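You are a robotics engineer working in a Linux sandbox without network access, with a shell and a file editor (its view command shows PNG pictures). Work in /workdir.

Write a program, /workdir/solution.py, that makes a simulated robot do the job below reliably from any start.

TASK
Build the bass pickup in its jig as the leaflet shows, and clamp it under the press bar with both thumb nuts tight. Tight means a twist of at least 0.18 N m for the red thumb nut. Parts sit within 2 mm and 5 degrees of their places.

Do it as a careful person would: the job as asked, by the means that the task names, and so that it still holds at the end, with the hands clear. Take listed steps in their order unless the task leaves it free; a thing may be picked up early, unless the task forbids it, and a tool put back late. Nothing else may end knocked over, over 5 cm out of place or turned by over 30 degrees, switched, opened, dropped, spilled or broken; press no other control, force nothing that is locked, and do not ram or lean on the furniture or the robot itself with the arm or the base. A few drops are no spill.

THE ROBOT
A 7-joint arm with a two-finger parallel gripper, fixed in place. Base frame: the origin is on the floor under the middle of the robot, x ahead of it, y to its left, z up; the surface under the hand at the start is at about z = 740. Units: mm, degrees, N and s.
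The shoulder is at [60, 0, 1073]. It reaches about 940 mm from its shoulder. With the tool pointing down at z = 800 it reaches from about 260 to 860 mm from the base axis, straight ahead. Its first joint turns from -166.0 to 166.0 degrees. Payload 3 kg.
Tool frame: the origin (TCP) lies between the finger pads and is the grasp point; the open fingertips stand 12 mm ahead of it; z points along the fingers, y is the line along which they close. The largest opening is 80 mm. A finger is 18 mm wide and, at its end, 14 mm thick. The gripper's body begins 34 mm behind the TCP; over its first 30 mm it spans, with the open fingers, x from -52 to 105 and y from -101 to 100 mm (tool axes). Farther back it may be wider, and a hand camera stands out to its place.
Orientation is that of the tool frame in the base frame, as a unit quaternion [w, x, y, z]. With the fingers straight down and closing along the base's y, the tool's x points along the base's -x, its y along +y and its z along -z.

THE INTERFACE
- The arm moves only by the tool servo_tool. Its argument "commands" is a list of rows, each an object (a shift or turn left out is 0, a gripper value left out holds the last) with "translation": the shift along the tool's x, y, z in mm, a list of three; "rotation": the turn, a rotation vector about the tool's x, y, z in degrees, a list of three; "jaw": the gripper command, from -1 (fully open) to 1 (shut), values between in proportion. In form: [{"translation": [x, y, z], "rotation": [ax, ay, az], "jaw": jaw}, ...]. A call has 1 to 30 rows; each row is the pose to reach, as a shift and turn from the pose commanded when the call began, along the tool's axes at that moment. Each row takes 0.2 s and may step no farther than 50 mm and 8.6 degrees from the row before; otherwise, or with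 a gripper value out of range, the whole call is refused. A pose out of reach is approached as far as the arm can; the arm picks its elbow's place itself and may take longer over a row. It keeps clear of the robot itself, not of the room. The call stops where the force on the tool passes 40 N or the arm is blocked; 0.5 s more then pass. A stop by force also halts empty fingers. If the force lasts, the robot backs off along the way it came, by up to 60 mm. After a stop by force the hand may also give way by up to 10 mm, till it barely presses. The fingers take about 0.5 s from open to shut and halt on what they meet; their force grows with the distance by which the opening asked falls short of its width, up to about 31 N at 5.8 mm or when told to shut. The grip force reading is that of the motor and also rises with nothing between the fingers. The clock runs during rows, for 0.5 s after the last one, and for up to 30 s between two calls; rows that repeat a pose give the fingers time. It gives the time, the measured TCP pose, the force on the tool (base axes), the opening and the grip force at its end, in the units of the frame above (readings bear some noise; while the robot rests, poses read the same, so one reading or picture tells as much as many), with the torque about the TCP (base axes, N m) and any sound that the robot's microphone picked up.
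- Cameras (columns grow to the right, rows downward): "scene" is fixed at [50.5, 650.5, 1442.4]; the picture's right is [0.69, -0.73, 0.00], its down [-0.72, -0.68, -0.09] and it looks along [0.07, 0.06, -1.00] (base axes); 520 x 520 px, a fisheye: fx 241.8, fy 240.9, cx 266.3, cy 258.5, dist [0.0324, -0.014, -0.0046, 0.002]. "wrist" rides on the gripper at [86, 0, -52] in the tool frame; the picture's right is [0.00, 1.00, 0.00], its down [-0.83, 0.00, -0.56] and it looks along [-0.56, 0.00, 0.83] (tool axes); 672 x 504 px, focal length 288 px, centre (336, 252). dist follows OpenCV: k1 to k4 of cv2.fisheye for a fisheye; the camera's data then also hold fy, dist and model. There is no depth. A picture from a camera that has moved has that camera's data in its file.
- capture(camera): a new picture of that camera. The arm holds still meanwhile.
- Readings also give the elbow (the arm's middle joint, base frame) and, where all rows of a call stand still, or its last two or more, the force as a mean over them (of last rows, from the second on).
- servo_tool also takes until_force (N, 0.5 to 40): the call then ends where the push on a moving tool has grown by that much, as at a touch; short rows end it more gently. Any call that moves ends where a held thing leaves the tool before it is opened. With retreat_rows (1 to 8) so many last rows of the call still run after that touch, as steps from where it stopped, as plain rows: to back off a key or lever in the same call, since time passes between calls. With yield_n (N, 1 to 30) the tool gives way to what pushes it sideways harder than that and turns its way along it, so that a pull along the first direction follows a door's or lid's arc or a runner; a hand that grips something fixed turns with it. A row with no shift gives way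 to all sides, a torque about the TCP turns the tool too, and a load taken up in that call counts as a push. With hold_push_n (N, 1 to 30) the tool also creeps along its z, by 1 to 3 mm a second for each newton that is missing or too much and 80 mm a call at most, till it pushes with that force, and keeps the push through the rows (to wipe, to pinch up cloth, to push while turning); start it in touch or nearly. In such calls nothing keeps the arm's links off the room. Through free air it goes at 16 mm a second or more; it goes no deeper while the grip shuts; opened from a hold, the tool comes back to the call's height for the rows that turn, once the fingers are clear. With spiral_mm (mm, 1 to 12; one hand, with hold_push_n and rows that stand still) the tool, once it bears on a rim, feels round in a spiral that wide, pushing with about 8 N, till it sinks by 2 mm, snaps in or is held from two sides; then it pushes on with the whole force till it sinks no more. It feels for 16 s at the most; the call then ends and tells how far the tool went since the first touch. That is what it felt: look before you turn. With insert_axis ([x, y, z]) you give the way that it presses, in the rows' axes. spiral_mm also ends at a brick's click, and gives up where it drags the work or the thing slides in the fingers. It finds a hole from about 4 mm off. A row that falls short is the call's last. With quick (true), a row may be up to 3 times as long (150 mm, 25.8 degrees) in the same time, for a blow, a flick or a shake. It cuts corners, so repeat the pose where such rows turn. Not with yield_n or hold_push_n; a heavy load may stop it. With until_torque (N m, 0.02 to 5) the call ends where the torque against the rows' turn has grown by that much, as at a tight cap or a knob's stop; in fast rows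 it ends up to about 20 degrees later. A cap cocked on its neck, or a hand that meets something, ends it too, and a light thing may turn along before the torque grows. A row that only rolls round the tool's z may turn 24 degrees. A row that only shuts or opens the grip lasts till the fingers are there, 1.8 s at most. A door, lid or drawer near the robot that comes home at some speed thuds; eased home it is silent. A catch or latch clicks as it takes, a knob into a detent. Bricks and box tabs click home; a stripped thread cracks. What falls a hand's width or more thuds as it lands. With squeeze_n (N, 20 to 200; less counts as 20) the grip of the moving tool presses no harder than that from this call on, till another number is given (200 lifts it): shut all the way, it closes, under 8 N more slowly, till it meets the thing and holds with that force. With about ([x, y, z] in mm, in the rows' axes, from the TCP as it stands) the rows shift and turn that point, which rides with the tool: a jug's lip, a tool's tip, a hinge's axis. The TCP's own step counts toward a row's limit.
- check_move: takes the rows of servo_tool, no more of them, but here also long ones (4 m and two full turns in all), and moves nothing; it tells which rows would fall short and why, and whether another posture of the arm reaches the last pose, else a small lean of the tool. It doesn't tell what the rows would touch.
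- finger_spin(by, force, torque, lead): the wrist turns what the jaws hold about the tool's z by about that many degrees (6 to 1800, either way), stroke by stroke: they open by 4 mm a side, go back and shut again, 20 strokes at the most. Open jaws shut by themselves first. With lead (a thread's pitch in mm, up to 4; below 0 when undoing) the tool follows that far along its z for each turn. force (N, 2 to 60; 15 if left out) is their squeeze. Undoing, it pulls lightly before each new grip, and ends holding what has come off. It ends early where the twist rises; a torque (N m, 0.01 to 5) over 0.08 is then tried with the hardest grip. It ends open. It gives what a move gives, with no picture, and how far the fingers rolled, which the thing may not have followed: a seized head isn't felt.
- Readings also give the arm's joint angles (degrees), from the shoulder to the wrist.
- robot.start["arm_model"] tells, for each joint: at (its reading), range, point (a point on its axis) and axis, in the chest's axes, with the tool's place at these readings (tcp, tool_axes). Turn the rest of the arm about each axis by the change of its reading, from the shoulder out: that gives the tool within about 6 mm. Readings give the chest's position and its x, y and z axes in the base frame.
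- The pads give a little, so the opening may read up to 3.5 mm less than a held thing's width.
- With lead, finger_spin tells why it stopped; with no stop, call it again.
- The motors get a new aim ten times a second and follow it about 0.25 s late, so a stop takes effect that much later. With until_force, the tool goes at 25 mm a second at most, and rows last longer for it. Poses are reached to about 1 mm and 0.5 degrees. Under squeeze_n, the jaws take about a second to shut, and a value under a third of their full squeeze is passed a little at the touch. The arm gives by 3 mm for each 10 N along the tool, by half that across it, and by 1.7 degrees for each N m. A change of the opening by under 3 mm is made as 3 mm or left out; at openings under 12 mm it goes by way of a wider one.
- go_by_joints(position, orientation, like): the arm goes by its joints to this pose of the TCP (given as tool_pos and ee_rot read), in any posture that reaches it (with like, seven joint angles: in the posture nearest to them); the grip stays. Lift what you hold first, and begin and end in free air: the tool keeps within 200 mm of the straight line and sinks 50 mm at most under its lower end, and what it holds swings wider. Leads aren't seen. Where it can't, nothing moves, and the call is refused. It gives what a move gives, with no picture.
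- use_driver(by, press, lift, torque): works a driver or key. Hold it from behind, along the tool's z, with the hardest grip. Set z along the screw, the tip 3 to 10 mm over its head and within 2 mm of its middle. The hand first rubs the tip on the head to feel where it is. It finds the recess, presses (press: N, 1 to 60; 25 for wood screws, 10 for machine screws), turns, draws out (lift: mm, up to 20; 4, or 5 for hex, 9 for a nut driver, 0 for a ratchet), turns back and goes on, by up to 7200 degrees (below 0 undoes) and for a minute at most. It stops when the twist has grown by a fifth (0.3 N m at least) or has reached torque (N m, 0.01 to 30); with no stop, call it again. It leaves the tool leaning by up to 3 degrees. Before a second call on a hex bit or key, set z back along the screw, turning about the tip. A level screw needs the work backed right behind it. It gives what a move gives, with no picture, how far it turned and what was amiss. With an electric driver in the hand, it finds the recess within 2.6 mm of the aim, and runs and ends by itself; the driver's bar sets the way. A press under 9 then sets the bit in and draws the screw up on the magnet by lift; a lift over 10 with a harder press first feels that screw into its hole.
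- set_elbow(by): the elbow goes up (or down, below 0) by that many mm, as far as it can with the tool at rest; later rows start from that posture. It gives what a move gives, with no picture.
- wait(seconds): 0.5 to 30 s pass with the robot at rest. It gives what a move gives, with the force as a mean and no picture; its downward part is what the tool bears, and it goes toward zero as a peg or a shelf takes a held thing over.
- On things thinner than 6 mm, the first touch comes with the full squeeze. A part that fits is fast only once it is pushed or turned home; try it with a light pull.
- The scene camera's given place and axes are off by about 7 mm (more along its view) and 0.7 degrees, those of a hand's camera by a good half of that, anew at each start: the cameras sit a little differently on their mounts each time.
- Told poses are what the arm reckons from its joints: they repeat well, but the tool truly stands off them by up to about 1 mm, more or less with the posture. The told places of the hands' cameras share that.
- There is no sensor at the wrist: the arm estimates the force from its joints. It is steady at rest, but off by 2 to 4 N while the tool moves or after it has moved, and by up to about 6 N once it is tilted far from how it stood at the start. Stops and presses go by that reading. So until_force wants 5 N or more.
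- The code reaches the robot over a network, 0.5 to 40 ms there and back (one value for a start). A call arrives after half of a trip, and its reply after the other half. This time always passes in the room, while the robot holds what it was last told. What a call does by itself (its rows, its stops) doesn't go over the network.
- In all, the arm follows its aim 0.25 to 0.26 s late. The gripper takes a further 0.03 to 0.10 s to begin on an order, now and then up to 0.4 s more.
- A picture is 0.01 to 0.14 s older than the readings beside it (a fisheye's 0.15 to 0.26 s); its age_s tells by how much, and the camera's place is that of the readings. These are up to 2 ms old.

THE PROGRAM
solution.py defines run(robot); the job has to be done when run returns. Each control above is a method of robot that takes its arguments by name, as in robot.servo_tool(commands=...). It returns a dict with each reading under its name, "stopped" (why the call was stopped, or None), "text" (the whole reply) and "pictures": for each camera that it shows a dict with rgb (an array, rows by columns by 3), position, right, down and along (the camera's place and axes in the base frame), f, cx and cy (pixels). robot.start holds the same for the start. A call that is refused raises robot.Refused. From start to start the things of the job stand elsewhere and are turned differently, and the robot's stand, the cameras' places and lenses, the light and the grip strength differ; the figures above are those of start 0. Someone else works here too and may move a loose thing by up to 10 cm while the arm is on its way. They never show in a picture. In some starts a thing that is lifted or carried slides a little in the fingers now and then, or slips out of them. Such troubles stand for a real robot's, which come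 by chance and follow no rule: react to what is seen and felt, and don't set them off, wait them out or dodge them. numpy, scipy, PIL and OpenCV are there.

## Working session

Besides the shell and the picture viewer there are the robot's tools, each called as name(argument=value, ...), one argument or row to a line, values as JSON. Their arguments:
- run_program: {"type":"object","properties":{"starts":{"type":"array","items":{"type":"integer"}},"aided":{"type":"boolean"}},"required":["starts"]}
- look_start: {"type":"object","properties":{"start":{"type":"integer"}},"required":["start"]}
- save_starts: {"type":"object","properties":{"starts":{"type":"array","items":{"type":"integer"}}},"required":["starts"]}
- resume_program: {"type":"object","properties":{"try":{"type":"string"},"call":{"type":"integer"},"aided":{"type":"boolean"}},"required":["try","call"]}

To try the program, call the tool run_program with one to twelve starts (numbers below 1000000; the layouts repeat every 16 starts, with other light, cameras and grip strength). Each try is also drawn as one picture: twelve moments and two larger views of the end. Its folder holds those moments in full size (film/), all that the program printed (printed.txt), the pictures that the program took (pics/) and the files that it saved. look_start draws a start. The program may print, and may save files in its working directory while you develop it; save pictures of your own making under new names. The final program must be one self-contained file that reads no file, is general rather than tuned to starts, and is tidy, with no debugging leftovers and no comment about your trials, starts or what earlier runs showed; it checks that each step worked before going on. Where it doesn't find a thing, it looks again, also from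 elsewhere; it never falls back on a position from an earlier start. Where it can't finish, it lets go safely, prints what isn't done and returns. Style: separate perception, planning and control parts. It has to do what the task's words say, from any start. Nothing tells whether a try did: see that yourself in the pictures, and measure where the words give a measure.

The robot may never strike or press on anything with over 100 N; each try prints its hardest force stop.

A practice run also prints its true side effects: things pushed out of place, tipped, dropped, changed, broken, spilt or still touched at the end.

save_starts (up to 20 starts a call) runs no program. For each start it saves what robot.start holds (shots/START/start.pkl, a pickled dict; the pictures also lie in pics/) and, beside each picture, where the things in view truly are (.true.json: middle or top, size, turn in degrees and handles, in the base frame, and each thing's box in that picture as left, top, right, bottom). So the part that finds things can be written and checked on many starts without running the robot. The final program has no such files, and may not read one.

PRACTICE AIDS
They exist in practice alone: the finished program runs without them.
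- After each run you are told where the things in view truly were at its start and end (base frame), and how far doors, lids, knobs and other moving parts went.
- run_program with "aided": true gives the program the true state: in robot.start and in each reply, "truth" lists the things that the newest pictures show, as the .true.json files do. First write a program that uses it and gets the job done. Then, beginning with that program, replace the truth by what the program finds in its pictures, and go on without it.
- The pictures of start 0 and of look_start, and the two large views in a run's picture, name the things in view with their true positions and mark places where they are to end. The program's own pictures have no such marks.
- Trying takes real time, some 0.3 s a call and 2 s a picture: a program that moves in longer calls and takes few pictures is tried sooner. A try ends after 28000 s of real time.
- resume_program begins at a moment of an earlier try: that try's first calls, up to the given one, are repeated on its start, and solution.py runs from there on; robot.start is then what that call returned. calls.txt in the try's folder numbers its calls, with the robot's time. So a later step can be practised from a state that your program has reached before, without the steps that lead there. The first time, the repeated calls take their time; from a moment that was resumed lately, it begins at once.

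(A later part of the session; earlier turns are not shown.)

```bash
cd /workdir; cat src/30_reach.py src/40_plan.py
```

```text
# ======================================================================================================================
# Planning
# ======================================================================================================================

SHOULDER = np.array([60.0, 0.0, 1073.0])
UPPER_ARM, FOREARM, ELBOW_OFFSET = 316.0, 384.0, 82.5
WRIST_BEHIND, WRIST_ASIDE = 207.0, 88.0
POINT_DOWN = turn(y=180)
ROW_SHIFT, ROW_TURN = 40.0, 7.5   # the longest steps that a row is given


def pointing_down(position, yaw=0.0, lean=0.0):
    """A tool pose. The camera looks toward yaw; lean swings the fingers that way too."""
    return level(*position, yaw) @ turn(y=-lean) @ POINT_DOWN


def looking_at(point, yaw, lean, away):
    """The tool pose that has this point in the middle of the picture, that far from the camera."""
    tool = pointing_down((0, 0, 0), yaw, lean)
    return shift(*(point - apply(tool @ CAMERA_MOUNT, (0, 0, away)))) @ tool


def radius_of(pose):
    return math.dist(pose[:2, 3], SHOULDER[:2])


def bearing_of(pose):
    return math.degrees(math.atan2(pose[1, 3] - SHOULDER[1], pose[0, 3] - SHOULDER[0]))


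def around_base(bearing, radius, z):
    return np.r_[SHOULDER[:2], z] + radius * heading(bearing)


def link_angle(link, other, span):
    """The angle, in radians, between a link's own axis and the line from the shoulder to the wrist."""
    return math.acos((link ** 2 + span ** 2 - other ** 2) / (2 * link * span)) + math.asin(ELBOW_OFFSET / link)


def arm_joints(tool, slack=2.0):
    """The joint angles for a tool pose with the elbow straight up, or None where the arm doesn't get there at ease."""
    upper, fore = math.hypot(UPPER_ARM, ELBOW_OFFSET), math.hypot(FOREARM, ELBOW_OFFSET)
    along, forearm = tool[:3, 2], turn(z=bearing_of(tool)) @ turn(y=90)
    for _ in range(6):
        x, y, z = along @ forearm[:3, :3]
        twist = math.atan(x * y / (x * x + 0.02))
        bend = math.atan2(x * math.cos(twist) + y * math.sin(twist), z)
        hand = forearm @ turn(z=math.degrees(twist)) @ turn(y=math.degrees(bend))
        wrist = tool[:3, 3] - WRIST_BEHIND * along + WRIST_ASIDE * hand[:3, 0] - SHOULDER
        span = min(max(math.hypot(*wrist), 100), upper + fore - 1e-6)
        swing, slope = math.atan2(wrist[1], wrist[0]), math.atan2(math.hypot(*wrist[:2]), wrist[2])
        lift, dip = slope - link_angle(upper, fore, span), slope + link_angle(fore, upper, span)
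        forearm = turn(z=math.degrees(swing)) @ turn(y=math.degrees(dip))
    joints = np.r_[np.degrees([swing, lift, 0, dip - lift, twist, bend]), wrap(yaw_of(inverse(hand) @ tool) + 45) - 45]
    at_ease = (span < upper + fore - slack and joints[1] < 96 and joints[3] < 171 and hand[:3, 2] @ along > 0.97
               and -28 < joints[5] < 160 and -195 < joints[6] < 105)
    return joints if at_ease else None


def to_polar(tool):
    """A tool pose as the arm likes to move: bearing, radius, height, lean sideways, lean inward, spin."""
    local = turn(z=-bearing_of(tool)) @ tool @ POINT_DOWN
    lean = unit(np.cross([0, 0, 1], local[:3, 2])) * tilt_of(local)
    spin = yaw_of(turn(*-lean) @ local)
    return np.array([bearing_of(tool), radius_of(tool), tool[2, 3], lean[0], lean[1], wrap(spin - 45) + 45])


def from_polar(polar):
    return level(*around_base(*polar[:3]), polar[0]) @ turn(*polar[3:5]) @ turn(z=polar[5]) @ POINT_DOWN


def line(a, b, pace=ROW_SHIFT):
    """Poses on the straight way from a to b, at most pace apart."""
    step = step_between(a, b)
    count = max(1, math.ceil(np.linalg.norm(step[:3]) / pace), math.ceil(np.linalg.norm(step[3:]) / ROW_TURN))
    return [nudged(a, step * k / count) for k in range(1, count + 1)]


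def sweep(a, b, pace=ROW_SHIFT):
    """Poses on the way round the base from a to b, both in polar form."""
    change = b - a
    length = np.linalg.norm([math.radians(change[0]) * max(a[1], b[1]), change[1], change[2]])
    angle = abs(change[0] + change[5]) + np.linalg.norm(change[3:5]) + abs(change[0]) * 0.3
    count = math.ceil(max(length / pace, angle / ROW_TURN) - 1e-6)
    return [from_polar(a + change * k / count) for k in range(1, count + 1)]


# How high above a part's foot the fingers end when it is taken to be fitted: low enough to hold it, high enough to
# set it in between its neighbours.
GRIP_HEIGHT = {PLATE: 0.6, COIL: 9.0, COIL_ON_EDGE: 9.0, MAGNET: 11.0, COVER: 6.0, BAR: 3.0, NUT: 4.5}
LEANS = (0, 10, -10, 20, -20, 28, -28, 35, -35, 45, -45)
LEAST_GAP = 1.5
ROOMY = 9.0                       # a wider gap than this is no better
MOST_LEAN = 31.0                  # leaning farther toward the camera, the hand would set it on the bench
LEAST_LEAN = -49.0                # leaning farther the other way, it would set its own body on the bench
NEAR = 220.0                      # parts this near to one that can't be got at are cleared away
SAFE_HEIGHT = 27.0                # above the bench, a hand passes over any loose thing, wherever it has been put
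CARRY_HEIGHT = SAFE_HEIGHT + 2
CARRY_PACE = 25.0                 # the longest step of a row with a part in the fingers


@dataclass
class Grasp:
    tool: np.ndarray              # in the part's frame
    opening: float


def finger_edge(point, yaw, lean):
    """The tool pose at which the lowest edge of the fingertips lies at this point."""
    return pointing_down(point, yaw, lean) @ shift(-9 * np.sign(lean), 0, -FINGERTIP)


def grip(shape, height, offset=0.0, lean=0.0, roll=0.0, spare=14.0):
    """A grasp across a part, at offset along it, whose fingers end at this height over its foot."""
    opening = 2 * shape.half[1] + spare
    tool = shift(offset) @ turn(x=roll) @ pointing_down((0, 0, 0), 0, lean) @ shift(z=6 - FINGERTIP)
    return Grasp(shift(z=height - lowest_point(hand_solids(tool, opening)[:2])) @ tool, opening)


@functools.cache
def fitting_grips(shape):
    """(drawback, grasp) pairs that are upright and near the middle, as fitting the part needs them."""
    return [(abs(x) + (14 - spare) / 2, grip(shape, GRIP_HEIGHT[shape], x, spare=spare))
            for x in (0, -3, 3) for spare in (14, 7)]


@functools.cache
def moving_grips(shape, propped):
    """(drawback, grasp) pairs that are good enough to carry the part elsewhere."""
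    if shape is PLATE:
        heights, leans, rolls = (-1.5 if propped else GRIP_HEIGHT[PLATE],), (0,), (0,)
    elif shape.round:
        heights, leans, rolls = (2.5, 7.0, shape.height - 5), LEANS, (0, -24, 24) if shape is MAGNET else (0,)
    else:
        most = math.degrees((shape.height - 6) / (2 * shape.half[1] + 22))
        heights, leans, rolls = (1.5, 5.0), LEANS, (0, -most / 2, most / 2, -most, most)
    offsets = (0, -4, 4) if shape.round else np.linspace(-1, 1, 7) * min(shape.half[0] - 12, 50)
    choices = [((abs(x) + abs(roll) * 2.7) / (1 if shape.round else 8) + abs(lean) / 4 + (14 - spare) / 2 + height / 8,
                grip(shape, height, x, lean, roll, spare))
               for height, x, lean, roll, spare in itertools.product(heights, offsets, leans, rolls, (14, 7))]
    return [(drawback, grasp) for drawback, grasp in choices
            if apply(grasp.tool, (0, 0, 6))[2] < max(shape.height + 1.5, 8)
            and Room(hand_solids(grasp.tool, 2 * shape.half[1])[:2]).lowest.max() < max(shape.height - 4, 1)]


@functools.cache
def righting_grips():
    """(drawback, grasp) pairs for a fallen magnet, with the hand leaning along it far enough to stand it up."""
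    return [((14 - spare) / 2 + 2 * height,
             Grasp(inverse(ON_ITS_SIDE) @ finger_edge((4.5, 0, height), 0, LEAST_LEAN), 2 * MAGNET.half[1] + spare))
            for spare in (14, 7) for height in (0.8, 2.4)]


@functools.cache
def fallen_grips(angles):
    """(drawback, grasp) pairs that carry a fallen magnet: by its sides at angle 0, else by its rims or ends."""
    grips, offsets = [], np.arange(-9, 10, 1.5)
    for angle, lean, height, x, spare in itertools.product(angles, LEANS[:7], (0.8, 2.4), offsets, (14, 7)):
        along, across = np.abs(heading(angle)[:2])
        tool = inverse(ON_ITS_SIDE) @ turn(z=angle) @ finger_edge((x - 9 * np.sign(lean), 0, height), 0, lean)
        aside, _, depth = apply(inverse(tool), (0, 0, MAGNET.height / 2))
        on_the_pads = depth < FINGERTIP - 1.7 and abs(aside) < (9.1 if max(along, across) > 0.96 else 6.5)
        if on_the_pads and (angle == 0 or spare == 7):
            drawback = abs(x) + abs(lean) / 4 + 2 * height + (14 - spare) / 2
            grips.append((drawback, Grasp(tool, 19 * across + 9.5 * along + spare)))
    return grips


@functools.cache
def tipped_grips(tilt, righting):
    """(drawback, grasp) pairs across the head of a tipped nut. Righting ones let the hand turn it up by a quarter."""
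    nut, grips = Thing(NUT, tilted_nut(tilt)), []
    yaws, leans = range(0, 360, 15 if tilt == 180 else 180), (LEAST_LEAN, -20, 0, 20, MOST_LEAN)
    for yaw, lean, height, spare in itertools.product(yaws, leans, (0.8, 3.2), (14, 7)):
        opening = 2 * NUT.half[1] + spare
        tool = pointing_down(apply(nut.pose, NUT_HEAD), yaw, lean) @ shift(z=6 - FINGERTIP)
        tool = shift(z=max(0, height - lowest_point(hand_solids(tool, opening)[:2]))) @ tool
        if not righting or tilt_of(release_poses(as_gripped(nut, tool))[1]) < tilt - 45:
            grips.append((abs(lean + 15) / 8 + height + (14 - spare) / 2, Grasp(inverse(nut.pose) @ tool, opening)))
    return grips


def upright_grips(thing, table_z):
    """(drawback, grasp) pairs for a propped-up part with the hand upright and the raised edge still on the pad."""
    shape, flat = thing.shape, level(*thing.pose[:2, 3], table_z, yaw_of(thing.pose))
    grips = [(2 + abs(x) / 8 + (14 - spare) / 2, grip(shape, 0.6, x, spare=spare))
             for x in np.linspace(-1, 1, 9) * max(0, shape.half[0] - 12) for spare in (14, 7)]
    return [(drawback, Grasp(inverse(thing.pose) @ flat @ grasp.tool, grasp.opening)) for drawback, grasp in grips
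            if all(apply(thing.pose, (grasp.tool[0, 3], side * shape.half[1], 0))[2] < table_z + 17 for side in SIDES)]


def alike(thing, tool):
    """The tool poses, in the part's frame, that grip it in the same way as this one."""
    if thing.fallen:
        return [tool, END_FOR_END @ tool]
    if thing.tipped:
        return [tool]
    if thing.shape.round:
        return [turn(z=yaw) @ tool for yaw in range(0, 360, 15)]
    return [tool, tool @ turn(z=180)]


def as_gripped(thing, tool):
    """The part in the tool frame, once the pads have centred it and turned it square to them."""
    hold = inverse(tool) @ thing.pose
    if thing.fallen:
        hold = shift(y=-apply(hold, (0, 0, MAGNET.height / 2))[1]) @ hold
        return Thing(MAGNET, hold if hold[1, 1] > 0 else hold @ END_FOR_END)
    up = unit(hold[:3, 2] * [1, 0, 1]) if thing.shape.round else hold[:3, 2]
    along = unit(np.cross([0, 1, 0], up))
    height = np.clip(apply(inverse(hold), (0, 0, 6))[2], 0, thing.shape.height)
    between_pads = apply(hold, (0, 0, height)) * [1, 0, 1]
    return Thing(thing.shape, frame(between_pads - height * up, np.c_[along, np.cross(up, along), up]))


def held_crosswise(held):
    return held.shape is MAGNET and abs(held.pose[1, 2]) > 0.15


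def release_poses(held):
    """How a held part is let go over a level spot, and how it then comes to rest.

    A part that is a little aslant settles by itself. Where the hand can't lean far enough to stand it up, a magnet is
    laid down, and a nut is set on its rim or else on its head.
    """
    lean = math.degrees(math.atan2(held.pose[2, 0], -held.pose[2, 2]))
    if held.shape is NUT:
        for tilt in (0, 90, -90, 180):
            beyond = wrap(lean - tilt) - np.clip(wrap(lean - tilt), LEAST_LEAN, MOST_LEAN)
            if abs(beyond) < 15:
                return tilted_nut(tilt + beyond), turn(z=180 * (tilt < 0)) @ tilted_nut(abs(tilt))
    beyond, aslant = lean % 360 - MOST_LEAN, shift()
    if held.shape is MAGNET and 15 < beyond < 120 or held_crosswise(held):
        return ON_ITS_SIDE, ON_ITS_SIDE
    if held.shape is MAGNET and 0 < beyond <= 15:
        aslant = turn(y=beyond)
    if held.shape is PLATE:
        aslant = turn(x=-math.degrees(math.asin(held.pose[1, 2])))
    return shift(z=-lowest_point(Thing(held.shape, aslant).solids())) @ aslant, shift()


def fit_for_fitting(held):
    """Whether a part is held upright, near its middle and high enough to be set into its seat."""
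    tool = inverse(held.pose)
    tips = apply(tool, (0, 0, FINGERTIP))
    return (tilt_of(tool @ POINT_DOWN) < 4 and abs(tips[0]) < 5.5
            and GRIP_HEIGHT[held.shape] - (1.2 if held.shape is PLATE else 2.5) < tips[2] < held.shape.height)


class Planner:
    """Plans moves among the things that stay where they are."""

    def __init__(self, things, table_z):
        self.things, self.table_z = things, table_z
        self.room = Room(solids_of(things))

    def leeway(self, tool, opening):
        """How clear the hand is at this pose, coming from above; below zero where it can't get there."""
        hand = Room(hand_solids(tool, opening))
        if hand.lowest[:2].min() < self.table_z or hand.lowest[2:].min() < self.table_z + 4:
            return -1.0
        gap = hand.clearance(self.room, ROOMY)
        column = (shift(z=height) @ tool for height in np.linspace(0, SAFE_HEIGHT + 3, 4))
        if gap > 0 and -105 < to_polar(tool)[5] < 195 and all(arm_joints(pose) is not None for pose in column):
            return gap
        return -1.0

    def best_grasp(self, thing, choices, least=LEAST_GAP):
        """Of these (drawback, grasp) pairs, each turned every way that the part allows, the roomiest, or None."""
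        best, best_merit = None, -math.inf
        for drawback, grasp in sorted(choices, key=lambda choice: choice[0]):
            if best_merit >= ROOMY - drawback - 1:
                break
            for tool in alike(thing, grasp.tool):
                leeway = self.leeway(thing.pose @ tool, grasp.opening)
                merit = leeway - drawback - abs(to_polar(thing.pose @ tool)[5] - 70) / 150
                if leeway >= least and merit > best_merit:
                    best, best_merit = Grasp(tool, grasp.opening), merit
        return best

    def fitting_grasp(self, thing, least=LEAST_GAP):
        """A grasp with which the part can be fitted or, if it has fallen over, turned up. Or None."""
        if thing.fallen:
            return self.best_grasp(thing, righting_grips(), least)
        if thing.tipped:
            return self.best_grasp(thing, tipped_grips(round(tilt_of(thing.pose)), True), least)
        return self.best_grasp(thing, fitting_grips(thing.shape), least) if tilt_of(thing.pose) < 3 else None

    def moving_grasp(self, thing, least=LEAST_GAP):
        """A grasp with which the part can be carried elsewhere, or None."""
        if thing.fallen:
            return (self.best_grasp(thing, fallen_grips((0,)), least)
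                    or self.best_grasp(thing, fallen_grips(range(15, 170, 5)), least))
        if thing.tipped:
            return self.best_grasp(thing, tipped_grips(round(tilt_of(thing.pose)), False), least)
        if tilt_of(thing.pose) > 3:
            return self.best_grasp(thing, moving_grips(thing.shape, True) + upright_grips(thing, self.table_z), least)
        return self.best_grasp(thing, moving_grips(thing.shape, False), least)

    def lowest_hold(self, held, seat):
        """How high over its seat the held part is when the fingers can go no lower."""
        if held.shape is PLATE:
            return 0.0
        opening, tool = 2 * held.shape.half[1] + 6, seat @ inverse(held.pose)
        return next((height for height in np.arange(0, 30, 0.25)
                     if Room(hand_solids(shift(z=height) @ tool, opening)).clearance(self.room) > 0.5), math.inf)

    def height_of(self, tool, solids):
        """How high over the bench the solids, which are given in the tool frame, are at this pose."""
        return lowest_point(riding_with(tool, solids)) - self.table_z

    def passes(self, poses, solids, least):
        """Whether at all the poses the solids are higher than any loose thing, and keep this gap to all things."""
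        return all(self.height_of(tool, solids) > SAFE_HEIGHT - 4
                   and Room(riding_with(tool, solids)).clearance(self.room) > least for tool in poses)

    def route(self, start, goal, solids, pace=ROW_SHIFT):
        """Poses from start to goal: up, round the base and down, if possible with the arm at ease. Or None."""
        def raised(tool):
            polar = to_polar(tool)
            polar[2] += max(0, height - self.height_of(tool, solids))
            return [polar, np.r_[polar[0] + aside * (polar[1] > radius), min(polar[1], radius), polar[2:]]]

        found = None
        gaps, radii = ((5, 0), (1.2, -8), (1.2, 8)), (math.inf, 760, 700, 600, 500)
        heights, upright_stops = (CARRY_HEIGHT, 45, 75, 130), ((), (2,), (3,), (2, 3))
        for (least, aside), radius, height, upright in itertools.product(gaps, radii, heights, upright_stops):
            stops = [to_polar(start), *raised(start), *raised(goal)[::-1], to_polar(goal)]
            for k in upright:
                stops[k] = stops[k] * [1, 1, 1, 0, 0, 1]
            legs = [sweep(a, b, 12) for a, b in itertools.pairwise(stops)]
            at_ease = [arm_joints(tool, 0.5) is not None for tool in itertools.chain([start], *legs)]
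            easy = at_ease == sorted(at_ease)
            if (easy or found is None) and at_ease[-1] and self.passes(itertools.chain(*legs[1:-1]), solids, least):
                found = [tool for a, b in itertools.pairwise(stops) for tool in sweep(a, b, pace)]
                if easy:
                    break
        return found

    def low_route(self, start, goal, solids):
        """A route that keeps low until something is in the way, so that a part that slips has not far to fall."""
        way, low = self.route(start, goal, solids, CARRY_PACE), [start]
        for tool in way or ():
            tool = shift(z=CARRY_HEIGHT - self.height_of(tool, solids)) @ tool
            if arm_joints(tool, 0.5) is None or not self.passes(line(low[-1], tool, 12), solids, 7):
                break
            if np.abs(step_between(low[-1], tool)).max() > 1.5:
                low += line(low[-1], tool)
        rest = len(low) > 2 and self.route(low[-2], goal, solids, CARRY_PACE)
        return low[1:-1] + rest if rest else way

    def hazard(self, poses, held):
        """How badly the held part could land from these poses: the higher the worse, and worse near other things."""
        heights = [self.height_of(tool, held.solids()) for tool in poses]
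        landed = [Room(riding_with(shift(z=-height) @ tool, held.solids())) for height, tool in zip(heights, poses)]
        return sum((height / CARRY_HEIGHT) ** 2 + np.interp(place.clearance(self.room, 40), (-5, 0, 40), (3, 2, 0))
                   for height, place in zip(heights, landed))

    def route_to_seat(self, start, goal, hand, held):
        """The least hazardous low route to the jig, or None. One that comes in across a long side passes no stud."""
        solids, ways = hand + held.solids(), [[]]
        for aside in (80, -80, 125, -125):
            abreast = shift(*goal[:3, 1] * (aside - step_between(goal, start)[1])) @ start
            stops = [shift(z=CARRY_HEIGHT - self.height_of(stop, solids)) @ stop
                     for stop in (abreast, goal @ shift(y=aside))]
            ways += [way for way in (stops, stops[1:])
                     if self.passes(way, solids, 7) and all(arm_joints(stop) is not None for stop in way)]
        routes = [[self.low_route(a, b, solids) for a, b in itertools.pairwise([start, *way, goal])] for way in ways]
        routes = [[tool for leg in legs for tool in leg + leg[-1:]] for legs in routes if None not in legs]
        return min(routes, key=lambda poses: self.hazard(poses, held), default=None)

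    def free_place(self, held, tool, opening, outline, avoiding=()):
        """A near spot within the outline at which the held part can be set down and taken again, or None."""
        released, resting = release_poses(held)
        grid = [level(x, y, self.table_z) for x in range(0, 900, 20) for y in range(-600, 900, 20)
                if cv2.pointPolygonTest(outline, (x, y), True) > 0.5 * held.shape.half[0]]
        for middle in sorted(grid, key=lambda middle: distance(middle, tool)):
            if (not 400 < radius_of(middle) < 770 or Room([(middle, slab(30, 30, 0, 19))]).clearance(self.room) < 0
                    or any(distance(middle, thing.pose) < NEAR + 30 for thing in avoiding)):
                continue
            spots = [middle @ turn(z=yaw) for yaw in range(0, 360, 30)]
            spots.sort(key=lambda spot: angle_between(tool @ held.pose, spot @ released))
            for spot in spots:
                hand, placed = spot @ released @ inverse(held.pose), Thing(held.shape, spot @ resting)
                rolled = [Thing(held.shape, spot @ turn(z=angle) @ resting) for angle in (-15, 15) if placed.fallen]
                lift = shift(z=max(0, self.table_z + 0.3 - lowest_point(hand_solids(hand, opening)[:2])))
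                if (self.leeway(lift @ hand, opening) > 6 and Room(placed.solids()).clearance(self.room) > 15
                        and all(self.fitting_grasp(thing, 8) for thing in [placed] + rolled)):
                    return lift @ spot
        return None

    def slides(self, thing):
        """The ways along which a flat part can slide over the bench, as lists of shifts, the shortest first."""
        def gap(things, move):
            flat = Thing(thing.shape, level(*thing.pose[:2, 3] + move, self.table_z, yaw_of(thing.pose)))
            return Room(flat.solids()[:1]).clearance(things)

        room = Room(solids_of(other for other in self.things if gap(Room(other.solids()), 0) > -1))
        least = min(5.0, gap(room, 0) - 0.5)
        steps = [step for step in itertools.product((-8, 0, 8), repeat=2) if any(step)]
        queue, reached = [(0.0, [(0, 0)], None)], set()
        while queue:
            cost, way, last = heapq.heappop(queue)
            if way[-1] not in reached and cost < 350:
                reached.add(way[-1])
                beside = gap(room, way[-1])
                if beside > least:
                    if gap(self.room, way[-1]) > 8:
                        yield np.array(way, float)
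                    for step in steps:
                        more = math.hypot(*step) + max(0, 12 - beside) + 6 * (step != last)
                        heapq.heappush(queue, (cost + more, way + [(way[-1][0] + step[0], way[-1][1] + step[1])], step))

    def drag(self, thing):
        """Poses for the shut fingertips that slide a flat part to where it can be taken, or None."""
        ways = [way for way in self.slides(thing) if len(way) > 1]
        aims = (self.fitting_grasp, 5, 775), (self.moving_grasp, 5, 850), (self.moving_grasp, 3, 850)
        for grasp_at, least, farthest in aims:
            tried = []
            for way in ways:
                there = Thing(thing.shape, level(*thing.pose[:2, 3] + way[-1], self.table_z, yaw_of(thing.pose)))
                if radius_of(there.pose) < farthest and all(math.dist(way[-1], end) > len(tried) / 2 for end in tried):
                    tried.append(way[-1])
                    poses = grasp_at(there, least) and self.pressing(thing, way)
                    if poses:
                        return poses
        return None

    def topple(self, thing):
        """Poses for the shut fingertips that draw the top of a coil on its edge aside until it falls flat, or None."""
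        half, height = thing.shape.half[1], thing.shape.height
        for side, yaw in itertools.product(SIDES, (90, -90)):
            flat = Thing(COIL, thing.pose @ shift(y=side * (half + height / 2)))
            poses = [finger_edge(apply(thing.pose, (0, side * (half + 5 + y), height)), yaw_of(thing.pose) + yaw, 0)
                     for y in (0, 22)]
            if (Room(flat.solids()).clearance(self.room) > 5
                    and all(self.leeway(shift(z=2 - height) @ tool, 0) > 2 for tool in poses)):
                return poses
        return None

    def pressing(self, thing, way):
        """Poses for the shut fingertips on a part's top as it slides that way, with the least lean, or None."""
        offsets = (0,) if thing.shape.round else np.array([0, -0.3, 0.3, -0.55, 0.55]) * thing.shape.half[0]
        for lean, x, yaw in itertools.product(LEANS, offsets, (0, 180, 45, -45, 135, 90)):
            points = apply(thing.pose, (x, 0, thing.shape.height)) + np.pad(way, ((0, 0), (0, 1)))
            poses = [finger_edge(point, bearing_of(thing.pose) + yaw, lean) for point in points]
            if all(self.leeway(shift(z=-1) @ tool, 0) > 2 for tool in poses):
                return poses
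        return None


@dataclass
class Move:
    """What to do with a loose part: take it with a grasp, or drag it through some poses."""
    thing: Thing
    grasp: Grasp = None
    poses: list = None


def move_for(bench, things):
    """The easiest move that gets one of these things, or that gets it to where it can be taken. Or None."""
    planners = [(thing, Planner(bench.things(thing), bench.table_z)) for thing in things]
    for thing, planner in planners:
        poses = thing.shape is COIL_ON_EDGE and not bench.on_top_of_something(thing) and planner.topple(thing)
        if poses:
            return Move(thing, poses=poses)
    for choose, (thing, planner) in itertools.product((Planner.fitting_grasp, Planner.moving_grasp), planners):
        grasp = choose(planner, thing)
        if grasp:
            return Move(thing, grasp=grasp)
    for thing, planner in planners:
        flat = thing.shape not in (MAGNET, COIL_ON_EDGE) and not thing.tipped
        poses = flat and not bench.on_top_of_something(thing) and planner.drag(thing)
        if poses:
            return Move(thing, poses=poses)
    return None


def next_move(bench, shape):
    """The next move toward getting a part of this shape, if need be by clearing its neighbours away. Or None."""
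    wanted = sorted(bench.lying_about(shape), key=lambda thing: distance(thing.pose, bench.jig.pose))
    others = sorted((other for other in bench.loose if other.shape in PARTS and other not in wanted),
                    key=lambda other: distance(other.pose, wanted[0].pose))
    strays = [thing for thing in bench.loose if bench.on_top_of_something(thing)]
    groups = [strays, wanted] + [[other] for other in others if distance(other.pose, wanted[0].pose) < NEAR]
    return next(filter(None, (move_for(bench, things) for things in groups)), None)
```

```bash
cd /workdir; cat src/50_arm.py; sed -n 1,230p src/60_job.py
```

```text
# ======================================================================================================================
# Control
# ======================================================================================================================

class Setback(Exception):
    """A step didn't work; it can be tried again after a look round."""


class Stuck(Exception):
    """The job can't go on."""


STILL = np.zeros(6)
TOUCH_FORCE = 6.0


class Arm:
    """Moves the hand and keeps its latest readings."""

    def __init__(self, robot):
        self.robot, self.camera = robot, Camera()
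        self.read(robot.start)

    def read(self, reply):
        w, x, y, z = reply['ee_rot']
        self.pose = frame(reply['tool_pos'], Rotation.from_quat([x, y, z, w]).as_matrix())
        self.opening, self.joints = reply['grip_width'], np.array(reply['joint angles'])
        self.force, self.torque = np.array(reply['contact_force']), np.array(reply['wrist_torque'])
        self.stopped, self.text = reply['stopped'], reply['text']

    def call(self, control, **arguments):
        try:
            return getattr(self.robot, control)(**arguments)
        except self.robot.Refused as refusal:
            raise Setback(f'the robot refused a call ({refusal})') from None

    def look(self):
        return View(self.call('capture', camera='wrist')['pictures']['wrist'], self.pose, self.opening, self.camera)

    def send(self, steps, opening=None, **options):
        """One call, with rows given as steps from where the tool stands."""
        rows = [{'translation': step[:3].tolist(), 'rotation': step[3:].tolist()} for step in np.array(steps, float)]
        if opening is not None:
            for row in rows:
                row['jaw'] = float(np.clip(1 - opening / 40, -1, 1))
        self.read(self.call('servo_tool', commands=rows, **options))

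    def follow(self, poses, opening=None, **options):
        """Goes through the poses, a row for each. Tells whether the arm got to the last one."""
        for first in range(0, len(poses), 27):
            part = poses[first:first + 27]
            part = line(self.pose, part[0], 48)[:-1][:3] + part
            self.send([step_between(self.pose, pose) for pose in part], opening, **options)
            if self.stopped or distance(self.pose, part[-1]) > 12:
                return False
        return True

    def move(self, poses, opening=None):
        """Goes through poses in free air."""
        if poses and not self.follow(poses + poses[-1:], opening):
            raise Setback(f'a move fell short ({self.stopped or "out of reach"})')

    def move_to(self, goal, opening=None, pace=20.0):
        self.move(line(self.pose, goal, pace), opening)

    def settle(self, goal, tolerance=0.5):
        for _ in range(2):
            if distance(self.pose, goal) > tolerance:
                self.move_to(goal)

    def lower(self, depth, pace=1.0, force=TOUCH_FORCE):
        """Goes straight down by depth, or until the hand meets something. Gives how far it is short."""
        goal = shift(z=-depth) @ self.pose
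        self.follow(line(self.pose, goal, pace), until_force=force)
        return self.pose[2, 3] - goal[2, 3]

    def rise(self, height, opening=None, pace=10.0):
        self.move_to(shift(z=height) @ self.pose, opening, pace)

    def set_opening(self, opening):
        self.send([STILL] * 3, opening)

    def holds(self, shape):
        """Whether the shut fingers stand far enough apart for such a part. The pads give a little."""
        return self.opening > 2 * shape.half[1] - 6

    def downward(self):
        return (-self.pose[2, :3]).tolist()

    def feel_for_hole(self):
        self.send([STILL] * 2, hold_push_n=8, spiral_mm=3, insert_axis=self.downward())

    def slide(self, poses):
        """Goes through the poses while it presses down."""
        return self.follow(poses, hold_push_n=8, insert_axis=self.downward())

    def spin(self, torque):
        """Runs a nut down its thread for some turns. Tells whether its twist rose."""
        self.read(self.call('finger_spin', by=1440, force=15, torque=torque, lead=1.0))
        return self.stopped is not None

    def twists(self, angle):
        """Turns the hand clockwise by this angle in six steps. Gives the twist that it reads after each."""
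        readings = []
        for _ in range(6):
            self.send([np.r_[0, 0, 0, 0, 0, angle / 6]] * 2)
            readings.append(self.torque[2])
        return readings

    def raise_elbow(self):
        """Puts the elbow back up, as planning takes it to be."""
        if abs(self.joints[2]) > 22:
            self.read(self.call('set_elbow', by=300))

    def unwind(self, pose):
        """Goes to a pose in free air by the joints, into the posture that planning takes the arm to have."""
        x, y, z, w = Rotation.from_matrix(pose[:3, :3]).as_quat().tolist()
        position, like = pose[:3, 3].tolist(), arm_joints(pose).tolist()
        self.read(self.call('go_by_joints', position=position, orientation=[w, x, y, z], like=like))


# ======================================================================================================================
# The job
# ======================================================================================================================

@dataclass
class Step:
    shape: Shape
    base: int                     # the step whose part this one is set on, or None for the jig
    seat: np.ndarray              # in the frame of that part
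    entry: float                  # how high over its seat the part comes clear of all that is below it


STEPS = ([Step(PLATE, None, shift(), 2.3)]
         + [Step(COIL, 0, shift(0, side * ROW_Y, PLATE.height), entry) for side, entry in ((1, 9.1), (-1, COIL.height))]
         + [Step(MAGNET, coil, shift(x), COIL.height) for coil in (1, 2) for x in BORE_X]
         + [Step(COVER, 0, shift(z=PLATE.height), MAGNET.height),
            Step(BAR, None, shift(z=SLEEVE_TOP), STUD_TOP - SLEEVE_TOP)]
         + [Step(NUT, None, shift(side * STUD_X, 0, SLEEVE_TOP + BAR.height), 11.1) for side in SIDES])

# Tool poses in polar form from which the bench is seen; bearings count from the jig's.
SURVEY = ([(bearing, 370, 1010, 0, 0, 0) for bearing in (54, 27, 0, -27, -54)]
          + [(bearing, 695, 980, 0, 0, 0) for bearing in (-62, -37, -12, 12, 37, 62)]
          + [(bearing, 740, 1000, 0, -12, 175) for bearing in (60, 36, 12, -12, -36, -60)])
# Yaw from the jig's bearing, lean and distance of the close views of the jig.
CLOSE_VIEWS = [(180, 5, 160), (180, -20, 170), (90, -25, 190), (90, 20, 170),
               (0, -10, 170), (0, 15, 160), (-70, -25, 190)]
# Where a part is offered to its seat, in turn, until it goes in.
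PROBES = [(0, 0), (0, 0), (0.9, 0), (-0.9, 0), (0, 0.8), (0, -0.8), (1.7, 0), (-1.7, 0)]
LAST_STRETCH = 1.5                # fingers that are to end right over the bench feel their way down so far
TIGHT = 0.18                      # N m
TWIST_NOISE = 0.2                 # N m that the highest of a few readings may be too high
NUT_LOBE = 30.0                   # degrees from one lobe of a nut to the next
NUT_ON_THREAD = 6.0               # how high over the bar a nut is when its thread meets the stud's


class Job:
    def __init__(self, robot):
        self.arm = Arm(robot)
        self.bench = self.outline = None
        self.held = None          # the part in the fingers, with its pose in the tool frame
        self.drift = np.eye(4)    # how far the arm's reckoning is off while the hand is over the jig
        self.mishaps = []         # views of the place of the last setback, with their area
        self.to_do = [f'fit a {step.shape.name}' for step in STEPS] + ['tighten a thumb nut'] * 2

    # ---- Moving about ----

    def planner(self, without=None):
        return Planner(self.bench.things(without), self.bench.table_z)

    def go(self, goal, opening=None, to_seat=False):
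        """Takes the hand, and what it holds, to the goal by a clear way."""
        start, hand = self.arm.pose, swept_hand(max(opening or 0, self.arm.opening))
        if to_seat:
            poses = self.planner().route_to_seat(start, goal, hand, self.held)
        elif self.held:
            poses = self.planner().low_route(start, goal, hand + self.held.solids())
        else:
            poses = self.planner().route(start, goal, hand)
        if poses is None:
            raise Setback('there is no clear way for the hand')
        self.arm.move(poses, opening)

    def straighten_arm(self):
        """Raises the elbow. Where the shoulder has swung round instead, it is turned back high over the bench."""
        arm = self.arm
        arm.raise_elbow()
        if abs(arm.joints[2]) > 70:
            here = to_polar(arm.pose)
            clear, high = np.r_[here[:2], max(here[2], 880), here[3:]], np.r_[here[0], 580, 1020, 0, 0, here[5]]
            arm.follow(sweep(here, clear) + sweep(clear, high))
            if arm.pose[2, 3] > 960:
                arm.unwind(from_polar([here[0], 600, 1020, 0, 0, 0]))

    def look_from_above(self, polar):
        """A view from high over the bench, where nothing is in the way."""
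        self.straighten_arm()
        self.arm.move(sweep(to_polar(self.arm.pose), np.array(polar, float)), 80)
        return self.arm.look()

    def look_from(self, poses):
        """Views from those of the poses that the hand can get to."""
        views, planner = [], self.planner()
        for pose in poses:
            if planner.leeway(pose, 80) >= ROOMY and planner.route(self.arm.pose, pose, swept_hand(80)) is not None:
                self.go(pose, 80)
                views.append(self.arm.look())
        return views

    # ---- Finding things ----

    def find_jig(self):
        for radius, bearing in itertools.product((620, 450), (20, 45, 70, 95, -5, -30, -55, -80)):
            fit = fit_jig(self.look_from_above((bearing, radius, 980, 0, 0, 0)))
            if fit:
                return fit.pose
        raise Stuck('the jig is not to be found')

    def survey(self, bearing):
        return [self.look_from_above(np.add(polar, (bearing, 0, 0, 0, 0, 0))) for polar in SURVEY]

    def take_stock(self):
        """Finds the jig, calibrates the camera on it, and finds the leaflet and all loose things."""
        jig, views = self.find_jig(), []
        for aside in (0, 10, -8):
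            views += self.survey(bearing_of(jig) + aside)
            far = best_views(views, JIG, jig, 8)
            rough = calibrate(self.arm.camera, far, jig)
            leaflet = rough is not None and find_leaflet(views, rough, rough[2, 3] - JIG_HEIGHT)
            if leaflet:
                break
        else:
            raise Stuck('the jig and its leaflet are not clearly seen')
        self.bench = Bench(rough, leaflet)
        close = self.look_from([looking_at(rough[:3, 3], bearing_of(rough) + yaw, lean, away)
                                for yaw, lean, away in CLOSE_VIEWS])
        jig = calibrate(self.arm.camera, far + close, rough)
        self.bench = Bench(rough if jig is None else jig, leaflet)
        self.bench.update(views, BENCH_AREA)
        self.outline = self.bench.outline()

    def look_around(self, place):
        """Brings what is known of the things round this place up to date. Gives the views and the area they cover."""
        poses, radius, z = [], min(radius_of(place), 760), self.bench.table_z + 190
        for spin in (-70, 0, 90, 175):
            spots = [from_polar([bearing_of(place), radius - inward, z, 0, 0, spin]) for inward in (0, 50, 100)]
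            poses += [pose for pose in spots if self.planner().leeway(pose, 80) >= ROOMY][:1]
        views, area = self.look_from(poses), square(place[:3, 3], 150)
        self.bench.update(views, area)
        return views, area

    def search_bench(self, shape):
        """Looks for a part all over the bench, and on top of the jig and the holders."""
        bench = self.bench
        for aside in (-10, 8):
            self.go(from_polar([bearing_of(self.arm.pose), 500, 1000, 0, 0, 0]), 80)
            bench.update(self.survey(bearing_of(bench.jig.pose) + aside), BENCH_AREA)
            for support in [bench.jig] + bench.lying_about(HOLDER) + bench.lying_about(REST):
                if not bench.lying_about(shape):
                    bench.add_strays(*self.look_around(support.pose))
            if bench.lying_about(shape):
                return
        raise Stuck(f'no {shape.name} is to be found')

    def sight(self, thing):
        """Checks in a new picture that the thing is where it was, and sharpens its pose and those of its neighbours."""
        views = [self.arm.look()]
        if not self.bench.refit(thing, views):
            self.bench.loose.remove(thing)
            raise Setback(f'the {thing.shape.name} no longer lies as it did')
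        for other in self.bench.loose:
            if other is not thing and distance(other.pose, thing.pose) < 60 + other.shape.half[0] + thing.shape.half[0]:
                self.bench.refit(other, views, 1.0)

    # ---- Taking and moving parts ----

    def over(self, tool, opening, thing):
        """The tool pose raised until the fingers are just clear of the thing and of any other loose one."""
        top = max(apply(pose, corners(a_box))[:, 2].max() for pose, a_box in thing.solids())
        return shift(z=max(top + 6, self.bench.table_z + SAFE_HEIGHT) - lowest_point(hand_solids(tool, opening))) @ tool

    def take(self, thing, grasp):
        """Grips and lifts a loose thing. Tells whether it did, as a close look may show that the grasp won't do."""
        arm, shape = self.arm, thing.shape
        self.go(self.over(thing.pose @ grasp.tool, grasp.opening, thing), grasp.opening)
        self.sight(thing)
        tool = thing.pose @ grasp.tool
        if self.planner(thing).leeway(tool, grasp.opening) < LEAST_GAP - 0.7:
            return False
        arm.settle(self.over(tool, grasp.opening, thing), 0.7)
        feel_bench = lowest_point(hand_solids(tool, grasp.opening)) < self.bench.table_z + 1
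        if arm.lower(arm.pose[2, 3] - tool[2, 3] - feel_bench * LAST_STRETCH, 2.0) > 2.5:
            raise Setback(f'the fingers met something beside the {shape.name}')
        self.sight(thing)
        tool = thing.pose @ grasp.tool
        if feel_bench:
            arm.settle(shift(z=LAST_STRETCH) @ tool, 1.0)
            arm.lower(LAST_STRETCH + 3.3, 0.5)
            arm.rise(0.7)
        else:
            arm.settle(tool, 0.8)
        arm.set_opening(0)
        if not arm.holds(shape) or arm.opening > (grasp.opening - 5 if thing.fallen else 2 * shape.half[1] + 1.5):
            raise Setback(f'the fingers missed the {shape.name}')
        self.bench.loose.remove(thing)
        self.held = as_gripped(thing, arm.pose)
        arm.rise(CARRY_HEIGHT)
        if not (thing.tipped or held_crosswise(self.held)):
            self.measure_hold(arm.look(), 3.0 if tilt_of(inverse(POINT_DOWN) @ grasp.tool) > 3 else 1.0)
        return True

    def measure_hold(self, view, sway=1.0):
        hold = fit_hold(self.held, view, sway)
        if hold is None:
            raise Setback(f'the {self.held.shape.name} is not seen in the fingers')
        self.held.pose = hold

    def let_go(self):
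        self.arm.set_opening(self.arm.opening + 8)
        self.held = None

    def set_down(self, avoiding=()):
        """Sets the held part down at a free place, away from the things to avoid."""
        arm, held = self.arm, self.held
        spot = self.planner().free_place(held, arm.pose, arm.opening + 10, self.outline, avoiding)
        if spot is None:
            raise Stuck(f'there is no free place for the {held.shape.name}')
        released, resting = release_poses(held)
        self.go(shift(z=8) @ spot @ released @ inverse(held.pose))
        arm.lower(11.0)
        self.let_go()
        placed = Thing(held.shape, level(*spot[:2, 3], self.bench.table_z, yaw_of(spot)) @ resting)
        self.bench.loose.append(placed)
        arm.rise(SAFE_HEIGHT)
        if placed.fallen or placed.shape is NUT and tilt_of(released) > 5:
            self.look_around(spot)

    def drag(self, thing, poses):
        """Slides a flat thing over the bench under the shut fingertips."""
        arm, planned = self.arm, thing.pose
        self.go(self.over(poses[0], 0, thing), 50)
        self.sight(thing)
        if distance(thing.pose, planned) > 4:
            return
        arm.set_opening(0)
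        arm.lower(arm.pose[2, 3] - poses[0][2, 3] - 4, 2.0)
        if not -5 < arm.lower(8.0) - 4 < 4:
            raise Setback(f'the fingertips did not land on the {thing.shape.name}')
        way = [shift(z=arm.pose[2, 3] - poses[0][2, 3]) @ pose for pose in poses]
```

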